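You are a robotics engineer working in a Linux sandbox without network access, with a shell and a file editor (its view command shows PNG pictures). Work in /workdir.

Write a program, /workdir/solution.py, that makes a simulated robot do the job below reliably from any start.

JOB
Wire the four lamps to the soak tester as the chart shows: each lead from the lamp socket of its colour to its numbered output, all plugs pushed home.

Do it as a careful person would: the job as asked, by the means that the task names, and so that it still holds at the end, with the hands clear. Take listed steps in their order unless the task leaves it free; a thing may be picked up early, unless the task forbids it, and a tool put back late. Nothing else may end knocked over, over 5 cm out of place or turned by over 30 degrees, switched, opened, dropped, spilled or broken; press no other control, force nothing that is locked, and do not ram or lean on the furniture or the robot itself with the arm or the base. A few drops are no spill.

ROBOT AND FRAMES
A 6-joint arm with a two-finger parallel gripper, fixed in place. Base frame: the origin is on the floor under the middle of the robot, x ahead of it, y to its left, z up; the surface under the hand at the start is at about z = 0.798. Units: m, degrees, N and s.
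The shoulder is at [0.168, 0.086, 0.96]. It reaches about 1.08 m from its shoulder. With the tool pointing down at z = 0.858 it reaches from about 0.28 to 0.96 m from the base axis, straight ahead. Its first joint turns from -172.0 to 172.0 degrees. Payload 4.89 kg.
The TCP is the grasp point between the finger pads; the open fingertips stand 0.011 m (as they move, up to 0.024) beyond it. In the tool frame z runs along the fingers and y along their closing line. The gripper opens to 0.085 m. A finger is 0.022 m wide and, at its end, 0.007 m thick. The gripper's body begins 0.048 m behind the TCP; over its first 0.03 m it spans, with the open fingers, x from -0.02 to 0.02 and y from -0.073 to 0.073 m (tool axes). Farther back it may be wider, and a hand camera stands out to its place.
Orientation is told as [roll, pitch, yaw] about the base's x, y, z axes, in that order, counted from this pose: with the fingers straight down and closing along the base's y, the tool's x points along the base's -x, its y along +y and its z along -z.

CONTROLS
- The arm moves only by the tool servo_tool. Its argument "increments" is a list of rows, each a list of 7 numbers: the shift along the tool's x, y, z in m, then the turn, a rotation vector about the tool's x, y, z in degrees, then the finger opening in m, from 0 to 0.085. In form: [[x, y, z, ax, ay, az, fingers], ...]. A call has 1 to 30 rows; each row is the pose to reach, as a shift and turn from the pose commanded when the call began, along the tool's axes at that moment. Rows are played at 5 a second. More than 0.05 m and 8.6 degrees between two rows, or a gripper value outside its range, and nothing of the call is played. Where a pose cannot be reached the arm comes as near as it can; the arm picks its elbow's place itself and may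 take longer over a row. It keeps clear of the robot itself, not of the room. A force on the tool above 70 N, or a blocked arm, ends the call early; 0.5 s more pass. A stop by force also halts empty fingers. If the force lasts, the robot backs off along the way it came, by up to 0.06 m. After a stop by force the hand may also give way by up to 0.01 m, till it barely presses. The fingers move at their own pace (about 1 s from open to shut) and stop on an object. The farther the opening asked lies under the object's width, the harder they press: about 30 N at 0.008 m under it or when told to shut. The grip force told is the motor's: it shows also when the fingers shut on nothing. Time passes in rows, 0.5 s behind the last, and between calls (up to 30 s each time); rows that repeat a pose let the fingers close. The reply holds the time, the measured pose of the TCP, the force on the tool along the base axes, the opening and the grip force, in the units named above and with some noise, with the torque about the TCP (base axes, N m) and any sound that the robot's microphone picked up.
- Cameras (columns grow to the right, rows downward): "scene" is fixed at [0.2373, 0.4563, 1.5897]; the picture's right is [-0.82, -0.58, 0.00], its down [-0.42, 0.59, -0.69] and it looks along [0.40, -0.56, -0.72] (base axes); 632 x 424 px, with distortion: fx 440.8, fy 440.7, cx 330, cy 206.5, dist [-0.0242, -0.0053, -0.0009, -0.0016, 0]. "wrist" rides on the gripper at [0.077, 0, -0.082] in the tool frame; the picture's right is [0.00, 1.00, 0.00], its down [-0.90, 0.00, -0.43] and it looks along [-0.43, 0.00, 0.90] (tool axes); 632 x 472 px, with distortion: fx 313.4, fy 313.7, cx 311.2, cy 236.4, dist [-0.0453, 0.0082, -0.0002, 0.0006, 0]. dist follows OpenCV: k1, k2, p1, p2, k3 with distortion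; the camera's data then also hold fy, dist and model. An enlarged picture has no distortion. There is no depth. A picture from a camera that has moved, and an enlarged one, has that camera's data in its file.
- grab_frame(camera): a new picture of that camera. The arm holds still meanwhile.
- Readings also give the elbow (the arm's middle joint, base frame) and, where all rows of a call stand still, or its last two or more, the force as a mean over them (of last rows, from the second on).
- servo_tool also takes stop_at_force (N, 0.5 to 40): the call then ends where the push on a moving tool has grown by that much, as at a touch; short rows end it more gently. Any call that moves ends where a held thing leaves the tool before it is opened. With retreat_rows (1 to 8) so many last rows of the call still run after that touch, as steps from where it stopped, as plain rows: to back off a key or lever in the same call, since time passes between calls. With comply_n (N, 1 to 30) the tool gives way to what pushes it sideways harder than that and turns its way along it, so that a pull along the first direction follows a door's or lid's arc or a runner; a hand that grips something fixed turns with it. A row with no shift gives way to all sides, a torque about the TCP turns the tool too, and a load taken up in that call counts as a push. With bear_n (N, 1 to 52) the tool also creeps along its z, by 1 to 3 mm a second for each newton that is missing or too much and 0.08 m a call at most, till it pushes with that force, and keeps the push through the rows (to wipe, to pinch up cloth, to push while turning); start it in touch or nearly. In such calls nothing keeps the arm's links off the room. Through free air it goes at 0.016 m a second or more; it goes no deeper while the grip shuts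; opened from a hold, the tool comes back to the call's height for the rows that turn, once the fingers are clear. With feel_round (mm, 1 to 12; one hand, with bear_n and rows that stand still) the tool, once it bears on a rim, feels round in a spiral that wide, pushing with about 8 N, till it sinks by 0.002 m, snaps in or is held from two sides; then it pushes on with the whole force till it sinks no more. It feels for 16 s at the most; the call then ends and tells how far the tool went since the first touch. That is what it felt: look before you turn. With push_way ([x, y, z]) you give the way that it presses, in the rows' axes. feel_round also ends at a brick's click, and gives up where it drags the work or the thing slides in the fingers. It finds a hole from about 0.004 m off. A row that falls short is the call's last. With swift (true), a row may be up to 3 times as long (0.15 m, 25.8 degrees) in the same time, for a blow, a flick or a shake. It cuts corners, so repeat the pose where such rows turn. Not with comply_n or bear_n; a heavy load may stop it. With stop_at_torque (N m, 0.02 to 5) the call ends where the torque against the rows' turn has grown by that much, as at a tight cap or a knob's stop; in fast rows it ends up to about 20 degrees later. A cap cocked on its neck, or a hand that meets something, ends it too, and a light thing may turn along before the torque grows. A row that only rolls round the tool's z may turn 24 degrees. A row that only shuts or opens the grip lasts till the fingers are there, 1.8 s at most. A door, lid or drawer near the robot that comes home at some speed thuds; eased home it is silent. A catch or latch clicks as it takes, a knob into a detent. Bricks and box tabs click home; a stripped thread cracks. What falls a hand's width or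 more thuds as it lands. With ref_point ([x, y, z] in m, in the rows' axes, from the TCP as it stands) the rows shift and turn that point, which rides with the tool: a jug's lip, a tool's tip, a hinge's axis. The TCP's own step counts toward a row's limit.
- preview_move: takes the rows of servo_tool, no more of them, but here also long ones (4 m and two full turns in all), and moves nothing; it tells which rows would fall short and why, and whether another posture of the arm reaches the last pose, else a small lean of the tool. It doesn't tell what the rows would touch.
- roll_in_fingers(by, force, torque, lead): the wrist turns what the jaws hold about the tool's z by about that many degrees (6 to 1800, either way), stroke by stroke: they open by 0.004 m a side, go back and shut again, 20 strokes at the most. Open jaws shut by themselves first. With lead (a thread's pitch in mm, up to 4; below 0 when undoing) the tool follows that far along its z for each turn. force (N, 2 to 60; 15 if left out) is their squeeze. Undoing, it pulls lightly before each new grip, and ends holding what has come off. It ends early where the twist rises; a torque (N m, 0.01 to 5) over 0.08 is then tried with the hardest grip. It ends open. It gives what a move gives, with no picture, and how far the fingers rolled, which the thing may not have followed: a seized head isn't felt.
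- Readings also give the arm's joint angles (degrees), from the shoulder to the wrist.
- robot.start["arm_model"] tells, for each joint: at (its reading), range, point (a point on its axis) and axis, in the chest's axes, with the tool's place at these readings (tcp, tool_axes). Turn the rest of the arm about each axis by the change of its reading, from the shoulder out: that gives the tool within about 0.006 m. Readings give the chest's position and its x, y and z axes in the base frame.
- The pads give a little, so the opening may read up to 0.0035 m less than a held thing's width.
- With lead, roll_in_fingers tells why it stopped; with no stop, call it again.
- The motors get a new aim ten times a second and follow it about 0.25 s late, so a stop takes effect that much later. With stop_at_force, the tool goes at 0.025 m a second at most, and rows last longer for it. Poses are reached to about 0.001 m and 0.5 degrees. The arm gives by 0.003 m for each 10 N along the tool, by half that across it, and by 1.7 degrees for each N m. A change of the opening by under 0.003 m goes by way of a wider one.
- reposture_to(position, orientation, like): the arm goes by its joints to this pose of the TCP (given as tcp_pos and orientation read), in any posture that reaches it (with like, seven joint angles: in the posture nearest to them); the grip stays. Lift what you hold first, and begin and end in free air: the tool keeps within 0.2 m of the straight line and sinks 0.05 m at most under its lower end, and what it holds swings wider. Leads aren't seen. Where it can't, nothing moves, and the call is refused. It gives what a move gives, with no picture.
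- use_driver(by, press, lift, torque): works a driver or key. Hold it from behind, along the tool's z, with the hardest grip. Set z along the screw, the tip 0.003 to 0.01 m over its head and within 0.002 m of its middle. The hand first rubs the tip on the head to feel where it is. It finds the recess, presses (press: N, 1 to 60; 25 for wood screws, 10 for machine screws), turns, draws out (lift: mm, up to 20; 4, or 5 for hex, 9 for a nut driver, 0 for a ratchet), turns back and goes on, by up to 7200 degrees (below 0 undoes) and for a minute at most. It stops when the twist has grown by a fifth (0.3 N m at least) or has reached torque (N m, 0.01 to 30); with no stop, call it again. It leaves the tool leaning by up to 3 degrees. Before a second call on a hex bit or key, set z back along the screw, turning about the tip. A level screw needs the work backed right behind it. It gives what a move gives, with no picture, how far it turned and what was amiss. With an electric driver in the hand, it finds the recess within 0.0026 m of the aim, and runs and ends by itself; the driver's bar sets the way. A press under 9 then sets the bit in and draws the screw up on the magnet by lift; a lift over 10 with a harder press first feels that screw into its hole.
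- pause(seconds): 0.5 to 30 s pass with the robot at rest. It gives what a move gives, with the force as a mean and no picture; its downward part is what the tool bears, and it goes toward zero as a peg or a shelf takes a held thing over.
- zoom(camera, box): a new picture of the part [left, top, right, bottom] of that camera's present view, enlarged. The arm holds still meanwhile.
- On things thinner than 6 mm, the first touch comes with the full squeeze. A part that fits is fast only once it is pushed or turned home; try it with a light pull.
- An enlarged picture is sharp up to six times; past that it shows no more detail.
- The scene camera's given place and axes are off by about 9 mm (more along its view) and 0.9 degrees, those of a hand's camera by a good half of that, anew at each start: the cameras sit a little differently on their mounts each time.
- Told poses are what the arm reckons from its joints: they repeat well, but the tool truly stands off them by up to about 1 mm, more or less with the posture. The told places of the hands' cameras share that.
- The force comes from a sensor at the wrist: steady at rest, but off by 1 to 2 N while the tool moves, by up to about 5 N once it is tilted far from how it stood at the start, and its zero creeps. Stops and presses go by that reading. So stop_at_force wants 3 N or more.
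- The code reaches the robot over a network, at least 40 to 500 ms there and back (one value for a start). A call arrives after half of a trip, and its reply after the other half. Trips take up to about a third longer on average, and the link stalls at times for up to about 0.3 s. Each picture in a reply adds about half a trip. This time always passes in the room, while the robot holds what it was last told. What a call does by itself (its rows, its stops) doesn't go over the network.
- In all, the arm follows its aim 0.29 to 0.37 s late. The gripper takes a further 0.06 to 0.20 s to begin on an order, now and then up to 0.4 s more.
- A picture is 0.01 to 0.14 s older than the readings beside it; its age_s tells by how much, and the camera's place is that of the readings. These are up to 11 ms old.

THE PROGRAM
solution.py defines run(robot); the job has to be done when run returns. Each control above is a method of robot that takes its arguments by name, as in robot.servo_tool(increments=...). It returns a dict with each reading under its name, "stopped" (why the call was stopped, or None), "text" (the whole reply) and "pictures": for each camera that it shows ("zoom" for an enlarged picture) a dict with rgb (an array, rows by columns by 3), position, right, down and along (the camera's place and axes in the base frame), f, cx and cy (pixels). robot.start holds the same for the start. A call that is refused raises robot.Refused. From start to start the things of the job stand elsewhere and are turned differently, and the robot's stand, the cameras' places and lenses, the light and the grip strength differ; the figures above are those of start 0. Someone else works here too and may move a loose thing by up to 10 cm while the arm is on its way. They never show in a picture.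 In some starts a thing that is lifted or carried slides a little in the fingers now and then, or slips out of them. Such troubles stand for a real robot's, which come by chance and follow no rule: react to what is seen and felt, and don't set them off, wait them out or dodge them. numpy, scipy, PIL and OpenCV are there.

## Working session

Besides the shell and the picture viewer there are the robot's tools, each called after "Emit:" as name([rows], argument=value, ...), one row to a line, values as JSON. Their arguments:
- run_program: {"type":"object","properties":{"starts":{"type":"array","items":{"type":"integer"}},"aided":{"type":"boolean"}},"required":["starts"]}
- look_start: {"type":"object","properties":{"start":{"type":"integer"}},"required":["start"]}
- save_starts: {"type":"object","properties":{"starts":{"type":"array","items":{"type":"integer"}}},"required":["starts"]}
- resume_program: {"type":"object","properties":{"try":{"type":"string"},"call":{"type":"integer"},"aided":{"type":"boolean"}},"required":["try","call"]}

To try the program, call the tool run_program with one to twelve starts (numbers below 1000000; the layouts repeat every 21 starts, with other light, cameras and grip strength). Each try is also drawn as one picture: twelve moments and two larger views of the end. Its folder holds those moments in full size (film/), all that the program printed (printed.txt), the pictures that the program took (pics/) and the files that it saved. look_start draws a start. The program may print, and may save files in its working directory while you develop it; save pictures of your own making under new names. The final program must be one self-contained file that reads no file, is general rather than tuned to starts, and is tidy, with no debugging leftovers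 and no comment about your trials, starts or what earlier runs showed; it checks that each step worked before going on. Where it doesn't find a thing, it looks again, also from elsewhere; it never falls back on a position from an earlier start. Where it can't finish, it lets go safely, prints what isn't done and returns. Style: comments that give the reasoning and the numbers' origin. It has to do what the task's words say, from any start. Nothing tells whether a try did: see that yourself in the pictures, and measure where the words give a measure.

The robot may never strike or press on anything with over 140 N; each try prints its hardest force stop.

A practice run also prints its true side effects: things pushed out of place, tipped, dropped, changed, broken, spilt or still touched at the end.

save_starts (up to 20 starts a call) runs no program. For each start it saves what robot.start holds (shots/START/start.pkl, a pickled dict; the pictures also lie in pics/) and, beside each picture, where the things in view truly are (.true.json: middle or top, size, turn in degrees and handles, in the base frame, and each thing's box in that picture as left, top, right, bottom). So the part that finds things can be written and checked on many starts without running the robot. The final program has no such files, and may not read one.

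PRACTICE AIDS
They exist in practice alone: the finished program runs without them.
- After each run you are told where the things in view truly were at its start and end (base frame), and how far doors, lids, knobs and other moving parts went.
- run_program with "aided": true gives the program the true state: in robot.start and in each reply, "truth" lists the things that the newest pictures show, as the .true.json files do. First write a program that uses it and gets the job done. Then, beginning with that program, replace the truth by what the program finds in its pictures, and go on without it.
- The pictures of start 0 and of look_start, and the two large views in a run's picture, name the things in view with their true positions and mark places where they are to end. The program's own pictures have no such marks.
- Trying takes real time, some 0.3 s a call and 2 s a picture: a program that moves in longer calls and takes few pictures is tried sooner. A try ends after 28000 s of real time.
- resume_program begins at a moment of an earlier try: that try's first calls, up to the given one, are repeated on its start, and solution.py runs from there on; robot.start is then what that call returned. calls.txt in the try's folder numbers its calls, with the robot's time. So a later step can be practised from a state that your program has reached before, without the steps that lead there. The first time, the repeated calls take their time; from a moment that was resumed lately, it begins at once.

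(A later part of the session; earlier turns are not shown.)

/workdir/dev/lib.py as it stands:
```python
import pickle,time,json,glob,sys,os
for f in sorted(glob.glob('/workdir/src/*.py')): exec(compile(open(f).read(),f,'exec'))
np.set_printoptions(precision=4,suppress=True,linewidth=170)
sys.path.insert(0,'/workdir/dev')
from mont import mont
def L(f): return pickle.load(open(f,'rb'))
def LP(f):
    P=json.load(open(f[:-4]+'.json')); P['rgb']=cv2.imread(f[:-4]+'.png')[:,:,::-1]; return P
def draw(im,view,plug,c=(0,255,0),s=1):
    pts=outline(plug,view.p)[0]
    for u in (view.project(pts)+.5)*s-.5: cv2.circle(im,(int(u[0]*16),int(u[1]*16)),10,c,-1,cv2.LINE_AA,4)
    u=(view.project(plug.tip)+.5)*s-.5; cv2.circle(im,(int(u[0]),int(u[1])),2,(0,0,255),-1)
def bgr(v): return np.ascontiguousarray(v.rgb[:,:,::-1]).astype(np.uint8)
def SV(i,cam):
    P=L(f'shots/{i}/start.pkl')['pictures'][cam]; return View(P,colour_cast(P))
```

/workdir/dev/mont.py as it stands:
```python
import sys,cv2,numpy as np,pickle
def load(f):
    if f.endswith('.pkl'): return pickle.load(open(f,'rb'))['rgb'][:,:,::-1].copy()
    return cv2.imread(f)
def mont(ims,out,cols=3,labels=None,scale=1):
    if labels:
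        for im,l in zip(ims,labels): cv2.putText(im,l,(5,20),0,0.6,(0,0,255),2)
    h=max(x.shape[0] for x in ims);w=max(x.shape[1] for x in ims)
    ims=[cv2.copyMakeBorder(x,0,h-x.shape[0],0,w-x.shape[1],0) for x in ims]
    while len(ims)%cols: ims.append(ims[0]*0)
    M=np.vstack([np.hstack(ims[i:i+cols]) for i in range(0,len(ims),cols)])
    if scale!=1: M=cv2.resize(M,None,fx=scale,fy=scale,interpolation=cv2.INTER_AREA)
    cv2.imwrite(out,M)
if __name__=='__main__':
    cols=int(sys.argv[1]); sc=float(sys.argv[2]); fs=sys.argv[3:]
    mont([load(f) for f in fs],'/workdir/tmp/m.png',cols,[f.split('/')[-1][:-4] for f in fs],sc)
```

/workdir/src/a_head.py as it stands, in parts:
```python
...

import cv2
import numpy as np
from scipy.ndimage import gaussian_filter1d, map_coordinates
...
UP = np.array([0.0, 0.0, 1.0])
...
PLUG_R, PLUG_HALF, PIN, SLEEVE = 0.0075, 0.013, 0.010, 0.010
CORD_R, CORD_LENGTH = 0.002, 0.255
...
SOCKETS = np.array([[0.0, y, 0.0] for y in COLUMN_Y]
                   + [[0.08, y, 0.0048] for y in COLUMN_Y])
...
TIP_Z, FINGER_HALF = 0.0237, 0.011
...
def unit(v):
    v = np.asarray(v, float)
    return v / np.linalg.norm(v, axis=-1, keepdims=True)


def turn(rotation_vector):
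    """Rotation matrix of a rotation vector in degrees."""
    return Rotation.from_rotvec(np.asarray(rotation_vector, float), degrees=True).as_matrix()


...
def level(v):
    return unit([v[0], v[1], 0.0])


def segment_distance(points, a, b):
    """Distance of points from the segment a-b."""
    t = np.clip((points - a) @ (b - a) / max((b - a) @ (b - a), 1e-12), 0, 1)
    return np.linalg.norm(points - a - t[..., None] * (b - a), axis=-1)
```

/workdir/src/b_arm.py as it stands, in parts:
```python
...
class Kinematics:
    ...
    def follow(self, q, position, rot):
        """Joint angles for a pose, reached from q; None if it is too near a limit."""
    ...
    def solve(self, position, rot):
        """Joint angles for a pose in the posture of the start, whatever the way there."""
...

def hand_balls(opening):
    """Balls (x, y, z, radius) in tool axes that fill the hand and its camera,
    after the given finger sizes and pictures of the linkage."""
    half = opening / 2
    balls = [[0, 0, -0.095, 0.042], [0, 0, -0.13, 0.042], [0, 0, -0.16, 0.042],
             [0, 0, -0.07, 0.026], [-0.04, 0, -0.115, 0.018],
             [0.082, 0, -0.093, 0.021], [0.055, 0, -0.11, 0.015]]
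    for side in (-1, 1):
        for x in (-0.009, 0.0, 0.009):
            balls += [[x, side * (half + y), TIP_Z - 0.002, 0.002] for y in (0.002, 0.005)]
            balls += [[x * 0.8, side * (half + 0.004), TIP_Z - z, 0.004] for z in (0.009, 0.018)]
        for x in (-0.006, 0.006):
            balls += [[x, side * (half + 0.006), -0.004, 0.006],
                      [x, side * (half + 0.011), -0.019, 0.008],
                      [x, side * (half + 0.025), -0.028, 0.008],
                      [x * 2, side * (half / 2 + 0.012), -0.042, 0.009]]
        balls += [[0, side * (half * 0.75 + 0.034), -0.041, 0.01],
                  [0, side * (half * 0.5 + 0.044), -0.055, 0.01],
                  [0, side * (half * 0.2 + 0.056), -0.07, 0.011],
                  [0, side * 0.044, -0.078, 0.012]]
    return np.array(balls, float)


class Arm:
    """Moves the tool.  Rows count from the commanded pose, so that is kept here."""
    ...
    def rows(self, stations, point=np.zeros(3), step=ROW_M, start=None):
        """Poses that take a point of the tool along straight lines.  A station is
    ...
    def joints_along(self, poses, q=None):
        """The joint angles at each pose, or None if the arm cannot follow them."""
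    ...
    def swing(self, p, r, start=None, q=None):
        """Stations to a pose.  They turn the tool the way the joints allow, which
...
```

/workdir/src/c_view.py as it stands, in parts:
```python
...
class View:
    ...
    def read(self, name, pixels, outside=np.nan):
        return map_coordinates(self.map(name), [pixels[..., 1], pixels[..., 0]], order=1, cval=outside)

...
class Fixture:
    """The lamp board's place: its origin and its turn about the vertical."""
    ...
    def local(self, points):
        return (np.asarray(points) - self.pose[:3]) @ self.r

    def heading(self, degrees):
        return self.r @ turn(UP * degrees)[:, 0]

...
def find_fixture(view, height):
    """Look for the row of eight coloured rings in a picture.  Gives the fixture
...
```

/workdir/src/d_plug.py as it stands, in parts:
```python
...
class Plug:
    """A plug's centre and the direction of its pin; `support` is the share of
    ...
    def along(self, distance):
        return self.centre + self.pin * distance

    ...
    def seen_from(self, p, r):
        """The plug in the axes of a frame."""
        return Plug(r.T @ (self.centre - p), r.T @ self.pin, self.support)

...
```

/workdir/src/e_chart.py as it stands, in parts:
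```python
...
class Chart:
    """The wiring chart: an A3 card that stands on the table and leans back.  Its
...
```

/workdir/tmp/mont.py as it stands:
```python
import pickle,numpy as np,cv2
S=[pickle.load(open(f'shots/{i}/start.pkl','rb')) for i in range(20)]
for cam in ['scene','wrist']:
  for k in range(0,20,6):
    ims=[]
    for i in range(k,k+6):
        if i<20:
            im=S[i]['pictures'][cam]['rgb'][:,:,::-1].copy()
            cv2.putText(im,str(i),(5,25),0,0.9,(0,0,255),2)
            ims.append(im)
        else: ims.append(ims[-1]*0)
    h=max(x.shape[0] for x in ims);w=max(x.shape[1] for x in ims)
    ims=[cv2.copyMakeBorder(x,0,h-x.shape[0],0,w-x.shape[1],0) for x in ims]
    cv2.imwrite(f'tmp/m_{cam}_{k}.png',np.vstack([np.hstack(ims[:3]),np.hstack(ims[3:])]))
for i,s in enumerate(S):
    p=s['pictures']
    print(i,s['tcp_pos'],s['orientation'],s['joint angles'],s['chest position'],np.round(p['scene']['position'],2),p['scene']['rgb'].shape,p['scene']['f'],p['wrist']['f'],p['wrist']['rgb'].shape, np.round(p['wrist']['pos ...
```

```bash
cd /workdir && cat > src/f_plan.py <<'EOF'


# ---------------------------------------------------------------- planning

# A plug lies flat and goes in upright, so it is gripped at a slant, from behind.  The
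# fingers stay behind its front face, and the camera stays clear of the bench both ways.
SLANT, BITE, OPEN = 42.0, 0.0068, 0.028
BACK_OFF = 0.04  # the last look at a plug is taken this far back along the fingers


class Grip:
    """A way to hold a plug.  `back` points from its axis to the camera's side; `bite` is how
    far the fingertips reach past the axis.  With `skew` the closing fingers turn the plug."""

    def __init__(self, plug, back, slant=SLANT, bite=BITE, skew=0.0):
        self.opening = OPEN + 0.0005 * abs(skew)
        pin = turn(back * skew) @ plug.pin
        self.plug = Plug(plug.along(-0.005) + 0.005 * pin, pin)
        cos, sin = np.cos(np.radians(slant)), np.sin(np.radians(slant))
        x, z = pin * sin + back * cos, pin * cos - back * sin
        self.r = np.c_[x, np.cross(z, x), z]
        corner = self.plug.along(PLUG_HALF - 0.003 - 2 * FINGER_HALF * sin) - back * bite
        self.p = corner - self.r @ [-FINGER_HALF, 0, TIP_Z]
        self.held = self.plug.seen_from(self.p, self.r)
        self.cost = 0.0

    def backed(self, distance):
        return self.p - distance * self.r[:, 2], self.r


# Ways to grip as (cost, roll about the plug, slant, bite, skew), the firmest first.
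GRIPS = sorted((abs(roll) / 12 + abs(slant - SLANT) / 6 + (BITE - bite) * 700 + abs(skew) / 9,
                roll, slant, bite, skew)
               for roll in (0, -7, 7, *range(-165, -14, 15), *range(15, 181, 15))
               for slant in (SLANT, 45, 48, 36, 30, 24)
               for bite in (BITE, 0.0058, 0.0048, 0.0038, 0.0028)
               for skew in ((0, -10, 10, -20, 20) if abs(roll) < 10 else (0,)))


def upright(held, heading):
    """Tool axes that point the held plug down, with the fingers along the heading."""
    across = unit(UP - held.pin[2] * held.pin)
    return np.c_[-UP, heading, np.cross(-UP, heading)] @ np.array([held.pin, across, np.cross(held.pin, across)])


class Bench:
    """What stands on the bench, and the moves that keep clear of it."""

    def __init__(self, arm, fixture, chart=None):
        self.arm, self.fixture, self.chart = arm, fixture, chart
        self.seated = set()  # sockets that hold a plug

    def plug_in(self, socket):
        return Plug(self.fixture.sockets[socket] + PLUG_HALF * UP, -UP)

    def gap(self, p, r, opening, q=None, plugs=(), besides=None):
        """The least distance of the hand, and with q of the wrist too, from the things."""
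        balls = hand_balls(round(opening, 3))
        centres, radii = p + balls[:, :3] @ r.T, balls[:, 3]
        if q is not None:
            wrist = self.arm.model.balls(q)
            centres, radii = np.vstack([centres, wrist[:, :3]]), np.r_[radii, wrist[:, 3]]
        distance = self.fixture.distance(centres)
        if self.chart is not None:  # its place is known to a centimetre
            distance = np.minimum(distance, self.chart.distance(centres) - 0.012)
        for plug in [*plugs, *(self.plug_in(s) for s in self.seated - {besides})]:
            distance = np.minimum(distance, segment_distance(centres, plug.along(0.01), plug.along(-0.018)) - PLUG_R)
        return float((distance - radii).min())

    def among_leads(self, p, r):
        """Whether the hand is down where the arches of plugged leads stand."""
        balls = hand_balls(OPEN)
        x, y, z = self.fixture.local(p + balls[:, :3] @ r.T).T
        return any(np.any((np.hypot(x - SOCKETS[s, 0], y - SOCKETS[s, 1]) < 0.06 + balls[:, 3])
                          & (z < 0.11 + balls[:, 3])) for s in self.seated)

    def passable(self, stations, start, q, margin, point=np.zeros(3), besides=None):
        """The last pose and joint angles of a path, or None if it is blocked or out of reach."""
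        poses = self.arm.rows(stations, point, start=start)
        joints = self.arm.joints_along(poses, q)
        if joints is None:
            return None
        for (p, r), q in zip(poses, joints):
            if self.gap(p, r, self.arm.opening, q, besides=besides) < margin:
                return None
        return poses[-1], q

    def route(self, p, r):
        """Stations to a pose with an empty hand: up, across and down."""
        arm = self.arm
        here = (arm.aim_p, arm.aim_r)
        for mind_leads in (True, False):
            for height in (0.06, 0.11, 0.16, 0.22):
                for inward in (0.0, 0.06):  # far out, the arm cannot rise without drawing in
                    ends = []
                    for place, rot in (here, (p, r)):
                        rise = max(0.0, self.fixture.pose[2] + height - place[2])
                        ends.append((place + rise * UP + min(inward, rise) * level(arm.model.points[0] - place), rot))
                    risen = arm.joints_along(arm.rows(ends[:1]))
                    across = risen and arm.swing(*ends[1], start=ends[0], q=risen[-1])
                    if not across or not self.passable(across, ends[0], risen[-1], 0.01):
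                        continue
                    if mind_leads and any(self.among_leads(*pose) for pose in arm.rows(across, start=ends[0])):
                        continue
                    stations = [ends[0], *across, (p, r)]
                    if self.passable(stations, here, arm.q, min(0.003, self.gap(*here, arm.opening) - 0.001)):
                        return stations
        return None

    def plugging_axes(self, held, socket):
        """Tool axes for pushing the held plug into a socket, or None.  At a lamp socket the
        hand leans over the lamps.  At the tester it leans along the row, towards the outputs
        that are still free, so that the cord can trail off sideways to the lamps."""
        for degrees in (0, -12, 12, -25, 25, -40, 40) if socket < 8 else (-68, -60, -76, -50, -84, -40, -25, 0):
            r = upright(held, self.fixture.heading(degrees))
            p = self.fixture.sockets[socket] - PIN * UP - r @ held.tip
            q = self.arm.model.solve(p, r)
            if (q is not None and self.gap(p, r, OPEN, q, besides=socket) > 0.001
                    and self.arm.model.follow(q, p - 0.06 * r[:, 2], r) is not None):
                return r
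        return None

    def grips(self, plug, socket, plugs=(), cords=np.zeros((0, 3)), besides=None):
        """The grips on a plug that can be made and suit the socket, the best first.
        `plugs` and the points on `cords` are things that the fingers must not land on."""
        top = UP - plug.pin[2] * plug.pin
        top = unit(top) if np.linalg.norm(top) > 0.2 else unit(np.cross(plug.pin, self.fixture.y))
        cords = cords[np.linalg.norm(cords - plug.centre, axis=1) < 0.04]
        suits, reached = {}, {}
        for cost, roll, slant, bite, skew in GRIPS:
            if abs(roll) > 50 and abs(plug.pin[2]) < 0.5:
                continue
            grip = Grip(plug, turn(plug.pin * roll) @ top, slant, bite, skew)
            if not (reached.get((roll, slant, skew), True) and suits.get((slant, bite), True)):
                continue
            x, y, z = ((cords - grip.p) @ grip.r).T
            if np.any((np.abs(x) < FINGER_HALF + CORD_R) & (z < TIP_Z + CORD_R)
                      & (np.abs(y) < grip.opening / 2 + 0.0085)):
                continue
            # 1.4 mm at the round model of a fingertip is 0.6 mm at its true corner.
            if any(self.gap(*grip.backed(d), grip.opening, None, plugs, besides) < 0.0014
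                   for d in (0.0, 0.012, 0.025, BACK_OFF)):
                continue
            grip.q = self.arm.model.solve(grip.p, grip.r)
            reached[roll, slant, skew] = (
                grip.q is not None and self.gap(grip.p, grip.r, grip.opening, grip.q, plugs, besides) > 0
                and self.arm.joints_along([grip.backed(BACK_OFF), (grip.p + 0.03 * UP, grip.r)], grip.q) is not None)
            if (slant, bite) not in suits:
                suits[slant, bite] = self.plugging_axes(grip.held, socket) is not None
            if reached[roll, slant, skew] and suits[slant, bite]:
                grip.cost = cost
                yield grip
EOF
python3 - <<'EOF'
s=open('/workdir/src/b_arm.py').read()
s=s.replace("def hand_balls(opening):","@functools.lru_cache\ndef hand_balls(opening):")
open('/workdir/src/b_arm.py','w').write(s)
s=open('/workdir/src/a_head.py').read()
s=s.replace("import cv2\n","import functools\n\nimport cv2\n")
open('/workdir/src/a_head.py','w').write(s)
EOF
cat > tmp/t5.py <<'EOF'
exec(open('dev/lib.py').read())
F=L('tmp/F.pkl')
class Rb: pass
def setup(i):
    rb=Rb(); rb.start=L(f'shots/{i}/start.pkl'); a=Arm(rb)
    v=SV(i,'wrist'); f,n=find_fixture(v,.798)
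    pose=F[i].copy()
    if f is not None and np.linalg.norm(f.pose[:2]-pose[:2])<.05: pose=f.pose.copy()
    pose[2]=0.7954; pose[3]=45*round(pose[3]/45); fx=Fixture(pose)
    b=Bench(a,fx,Chart(fx,[0.15,0,0]))
    pl={}
    for cam in ('scene','wrist'):
        for t in json.load(open(f'shots/{i}/pics/000_{cam}.true.json'))['things']:
            if 'lead' in t['name']: lead=np.array(t['centre'])
            else:
                c=np.array(t['centre']); c[2]=0.7468; p=np.array([np.sin(np.radians(t['yaw'])),-np.cos(np.radians(t['yaw'])),0]); p*=np.sign(p@(c-lead))
                pl[tuple(c)]=(t['name'][0],Plug(c,p))
    return a,fx,b,sorted(pl.values(),key=lambda x:fx.local(x[1].centre)[1])
if __name__=='__main__':
  for i in range(20):
    a,fx,b,pl=setup(i); t=time.time()
    print('start',i,len(pl),'J1',fx.local(a.model.points[0]))
    for col in 'bo':
        for near in (1,0):
            out=[]
            for c,p in pl:
                if c!=col or (p.pin@fx.x<0)!=near: continue
                g=next(b.grips(p,12,[o for _,o in pl if o is not p]),None); l=fx.local(p.centre)
                out.append(f'({l[0]:+.2f},{l[1]:+.2f}) '+('--- ' if g is None else f'{g.cost:.1f} '))
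            print('  ',col,'near' if near else 'far ',*out)
    g=Grip(Plug([0,0,0],[1,0,0]),UP)
    print('   axes',[None if (r:=b.plugging_axes(g.held,s)) is None else round(np.degrees(np.arctan2(r[:,2]@fx.y,r[:,2]@fx.x))) for s in range(16)],round(time.time()-t,1))
EOF
python3 tmp/t5.py
```

```text
start 0 10 J1 [-0.5351  0.2544  0.1645]
   b near (-0.17,-0.39) 0.0  (-0.07,-0.35) 1.6  (-0.14,-0.30) 0.0 
   b far  (+0.21,-0.39) 0.0 
   o near (-0.12,+0.28) 1.1  (-0.21,+0.31) 0.0  (-0.20,+0.37) 0.0 
   o far  (+0.18,+0.28) 5.4  (+0.08,+0.32) 1.1  (+0.09,+0.38) 1.6 
   axes [0, 0, 0, 0, 0, 0, 0, 0, -68, -60, -60, -60, -60, -60, -60, -60] 0.3
start 1 10 J1 [-0.583   0.1051  0.1645]
   b near (-0.07,-0.34) 0.0  (-0.21,-0.30) 0.0 
   b far  (+0.21,-0.33) 0.0  (+0.08,-0.30) 0.0 
   o near (-0.19,+0.30) 0.0  (-0.07,+0.36) 0.0  (-0.15,+0.47) 0.0 
   o far  (+0.10,+0.28) 5.4  (+0.11,+0.34) 0.0  (+0.22,+0.38) 1.1 
   axes [0, 0, 0, 0, 0, 0, 0, 0, -68, -60, -60, -60, -60, -60, -60, -60] 0.2
start 2 10 J1 [-0.5303  0.1115  0.1647]
   b near (-0.18,-0.36) 0.0  (-0.11,-0.35) 0.0 
   b far  (+0.11,-0.38) 0.0  (+0.18,-0.37) 0.0 
   o near (-0.21,+0.29) 1.0  (-0.13,+0.35) 0.0  (-0.20,+0.35) 0.0 
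   o far  (+0.15,+0.28) 1.1  (+0.08,+0.28) 2.7  (+0.09,+0.38) 1.6 
   axes [0, 0, 0, 0, 0, 0, 0, 0, -68, -60, -60, -60, -60, -60, -60, -60] 0.1
start 3 10 J1 [-0.4863  0.1561  0.1645]
   b near (-0.18,-0.34) 0.0  (-0.18,-0.30) 0.0 
   b far  (+0.10,-0.34) 0.0  (+0.11,-0.29) 2.2 
   o near (-0.19,+0.28) ---  (-0.17,+0.35) 0.0  (-0.12,+0.46) 0.0 
   o far  (+0.10,+0.29) 5.4  (+0.11,+0.33) 1.6  (+0.16,+0.37) 0.0 
   axes [0, -12, 0, 0, 0, 0, 0, 0, -68, -60, -60, -60, -60, -60, -60, -60] 0.4
start 4 10 J1 [-0.4787  0.1566  0.1644]
   b near (-0.19,-0.34) 0.0  (-0.11,-0.32) 0.0 
   b far  (+0.10,-0.32) 0.0  (+0.19,-0.29) 2.2 
   o near (-0.20,+0.28) 1.1  (-0.08,+0.31) 0.0  (-0.13,+0.37) 0.0 
   o far  (+0.21,+0.28) 4.9  (+0.10,+0.29) 5.4  (+0.16,+0.33) 0.5 
   axes [-12, -25, 12, 0, 0, 0, 0, 0, -68, -60, -60, -60, -60, -60, -60, -60] 0.3
start 5 10 J1 [-0.6638  0.2043  0.1644]
   b near (-0.21,-0.35) 0.0  (-0.23,-0.31) 0.0 
   b far  (+0.08,-0.35) 0.0  (+0.06,-0.31) 0.0 
   o near (-0.21,+0.29) 1.0  (-0.14,+0.34) 0.0  (-0.17,+0.37) 0.0 
   o far  (+0.08,+0.30) 2.7  (+0.14,+0.33) 2.2  (+0.12,+0.39) 2.2 
   axes [0, 0, 0, 0, 0, 0, 0, 0, -68, -60, -60, -60, -60, -60, -60, -60] 0.2
start 6 10 J1 [-0.6359  0.0601  0.1645]
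   b near (-0.15,-0.34) 0.0  (-0.17,-0.30) 0.0 
   b far  (+0.14,-0.34) 0.0  (+0.13,-0.30) 1.1 
   o near (-0.18,+0.29) 1.1  (-0.08,+0.36) 0.0  (-0.18,+0.38) 0.0 
   o far  (+0.12,+0.30) 2.2  (+0.20,+0.30) 1.1  (+0.11,+0.36) 0.5 
   axes [0, 0, 0, 0, 0, 0, 0, 0, -68, -60, -60, -60, -60, -60, -60, -60] 0.1
start 7 10 J1 [-0.5294  0.1164  0.1648]
   b near (-0.18,-0.32) 0.0  (-0.09,-0.29) 0.0 
   b far  (+0.11,-0.32) 0.0  (+0.20,-0.31) 1.1 
   o near (-0.20,+0.29) 0.0  (-0.12,+0.30) 0.0  (-0.06,+0.36) 0.0 
   o far  (+0.21,+0.29) 1.1  (+0.17,+0.34) 2.1  (+0.08,+0.39) 1.6 
   axes [0, 0, 0, 0, 0, 0, 0, 0, -68, -60, -60, -60, -60, -60, -60, -60] 0.1
start 8 10 J1 [-0.5299  0.2089  0.1646]
   b near (-0.13,-0.34) 0.0  (-0.06,-0.29) 1.0 
   b far  (+0.15,-0.39) 0.5  (+0.24,-0.27) 1.6 
   o near (-0.10,+0.31) 0.0  (-0.17,+0.34) 0.0  (-0.07,+0.38) 0.0 
   o far  (+0.11,+0.28) 1.1  (+0.20,+0.33) 2.7  (+0.21,+0.45) 1.6 
   axes [0, 0, 0, 0, 0, 0, 0, 0, -68, -60, -60, -60, -60, -60, -60, -60] 0.2
start 9 10 J1 [-0.6012  0.1494  0.1648]
   b near (-0.10,-0.32) 0.0  (-0.19,-0.31) 0.0 
   b far  (+0.19,-0.34) 0.0  (+0.10,-0.29) 1.1 
   o near (-0.20,+0.30) 0.0  (-0.19,+0.35) 0.0  (-0.07,+0.40) 0.0 
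   o far  (+0.10,+0.30) 1.6  (+0.10,+0.34) 1.6  (+0.23,+0.37) 1.1 
   axes [0, 0, 0, 0, 0, 0, 0, 0, -68, -60, -60, -60, -60, -60, -60, -60] 0.1
start 10 10 J1 [-0.5038  0.167   0.1646]
   b near (-0.21,-0.34) 0.0  (-0.18,-0.31) 0.0 
   b far  (+0.08,-0.34) 0.0  (+0.11,-0.29) 2.2 
   o near (-0.20,+0.29) 2.1  (-0.09,+0.34) 0.0  (-0.19,+0.34) 0.0 
   o far  (+0.10,+0.28) ---  (+0.19,+0.30) 1.6  (+0.10,+0.40) 1.6 
   axes [0, 0, 0, 0, 0, 0, 0, 0, -68, -60, -60, -60, -60, -60, -60, -60] 0.3
start 11 10 J1 [-0.586   0.2071  0.1646]
   b near (-0.10,-0.33) 1.6  (-0.08,-0.29) 1.6 
   b far  (+0.18,-0.35) 0.0  (+0.21,-0.27) --- 
   o near (-0.19,+0.28) 2.2  (-0.05,+0.35) 0.0  (-0.10,+0.39) 0.0 
   o far  (+0.11,+0.28) ---  (+0.23,+0.36) 1.6  (+0.19,+0.44) 2.2 
   axes [0, 0, 0, 0, 0, 0, 0, 0, -68, -60, -60, -60, -60, -60, -60, -60] 0.5
start 12 10 J1 [-0.5354  0.1671  0.1645]
   b near (-0.20,-0.30) 0.0  (-0.09,-0.28) 0.5 
   b far  (+0.08,-0.34) 0.0  (+0.20,-0.30) 3.7 
   o near (-0.11,+0.29) 0.0  (-0.21,+0.31) 0.0  (-0.20,+0.38) 0.0 
   o far  (+0.18,+0.34) 2.7  (+0.08,+0.35) 1.6  (+0.09,+0.40) 1.1 
   axes [0, 0, 0, 0, 0, 0, 0, 0, -68, -60, -60, -60, -60, -60, -60, -60] 0.2
start 13 10 J1 [-0.5501  0.1657  0.1646]
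   b near (-0.16,-0.34) 0.0  (-0.17,-0.30) 0.0 
   b far  (+0.13,-0.33) 0.0  (+0.12,-0.29) 2.2 
   o near (-0.18,+0.31) 0.0  (-0.18,+0.34) 0.0  (-0.11,+0.39) 0.0 
   o far  (+0.11,+0.29) 2.7  (+0.11,+0.34) 1.6  (+0.18,+0.43) 1.6 
   axes [0, 0, 0, 0, 0, 0, 0, 0, -68, -60, -60, -60, -60, -60, -60, -60] 0.2
start 14 10 J1 [-0.486   0.111   0.1646]
   b near (-0.19,-0.33) 0.0  (-0.18,-0.28) 1.6 
   b far  (+0.10,-0.34) 0.0  (+0.12,-0.28) 5.6 
   o near (-0.11,+0.29) 0.0  (-0.09,+0.34) 0.0  (-0.19,+0.40) 0.0 
   o far  (+0.18,+0.32) 2.1  (+0.19,+0.39) 1.1  (+0.10,+0.40) 0.5 
   axes [0, -12, -12, 0, 0, 0, 0, 0, -68, -60, -60, -60, -60, -60, -60, -60] 0.3
start 15 10 J1 [-0.5778  0.2104  0.1648]
   b near (-0.20,-0.32) 0.0  (-0.08,-0.29) 1.0 
   b far  (+0.21,-0.36) 0.0  (+0.09,-0.33) 0.0 
   o near (-0.16,+0.29) 1.1  (-0.07,+0.32) 0.0  (-0.13,+0.38) 0.0 
   o far  (+0.14,+0.28) ---  (+0.22,+0.34) 1.6  (+0.15,+0.49) 1.6 
   axes [0, 0, 0, 0, 0, 0, 0, 0, -68, -60, -60, -60, -60, -60, -60, -60] 0.3
start 16 10 J1 [-0.5075  0.1497  0.1646]
   b near (-0.07,-0.33) 0.0  (-0.21,-0.32) 0.0 
   b far  (+0.06,-0.39) 0.5  (+0.21,-0.26) 2.2 
   o near (-0.20,+0.30) 0.0  (-0.11,+0.33) 0.0  (-0.17,+0.39) 0.0 
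   o far  (+0.09,+0.27) ---  (+0.17,+0.29) 1.6  (+0.12,+0.35) 0.5 
   axes [0, 0, 0, 0, 0, 0, 0, 0, -68, -60, -60, -60, -60, -60, -60, -60] 0.3
start 17 10 J1 [-0.5871  0.0614  0.1647]
   b near (-0.19,-0.34) 0.0  (-0.12,-0.30) 1.1 
   b far  (+0.10,-0.32) 0.0  (+0.17,-0.26) --- 
   o near (-0.16,+0.29) 1.0  (-0.17,+0.34) 0.0  (-0.21,+0.38) 0.0 
   o far  (+0.13,+0.30) 2.2  (+0.12,+0.33) 0.5  (+0.08,+0.40) 0.5 
   axes [0, 0, 0, 0, 0, 0, 0, 0, -68, -60, -60, -60, -60, -60, -60, -60] 0.2
start 18 10 J1 [-0.5284  0.1586  0.1647]
   b near (-0.20,-0.34) 0.0  (-0.10,-0.30) 0.0 
   b far  (+0.09,-0.35) 0.0  (+0.19,-0.34) 0.0 
   o near (-0.05,+0.29) 0.0  (-0.14,+0.32) 0.0  (-0.13,+0.39) 0.0 
   o far  (+0.15,+0.29) 1.6  (+0.24,+0.34) 1.1  (+0.16,+0.35) 0.5 
   axes [0, 0, 0, 0, 0, 0, 0, 0, -68, -60, -60, -60, -60, -60, -60, -60] 0.1
start 19 10 J1 [-0.5763  0.1943  0.1646]
   b near (-0.08,-0.36) 0.0  (-0.16,-0.31) 0.0 
   b far  (+0.21,-0.33) 0.0  (+0.13,-0.31) 0.5 
   o near (-0.16,+0.27) ---  (-0.07,+0.35) 0.0  (-0.15,+0.38) 0.0 
   o far  (+0.20,+0.25) ---  (+0.13,+0.30) ---  (+0.14,+0.39) 1.1 
   axes [0, 0, 0, 0, 0, 0, 0, 0, -68, -60, -60, -60, -60, -60, -60, -60] 0.6
```

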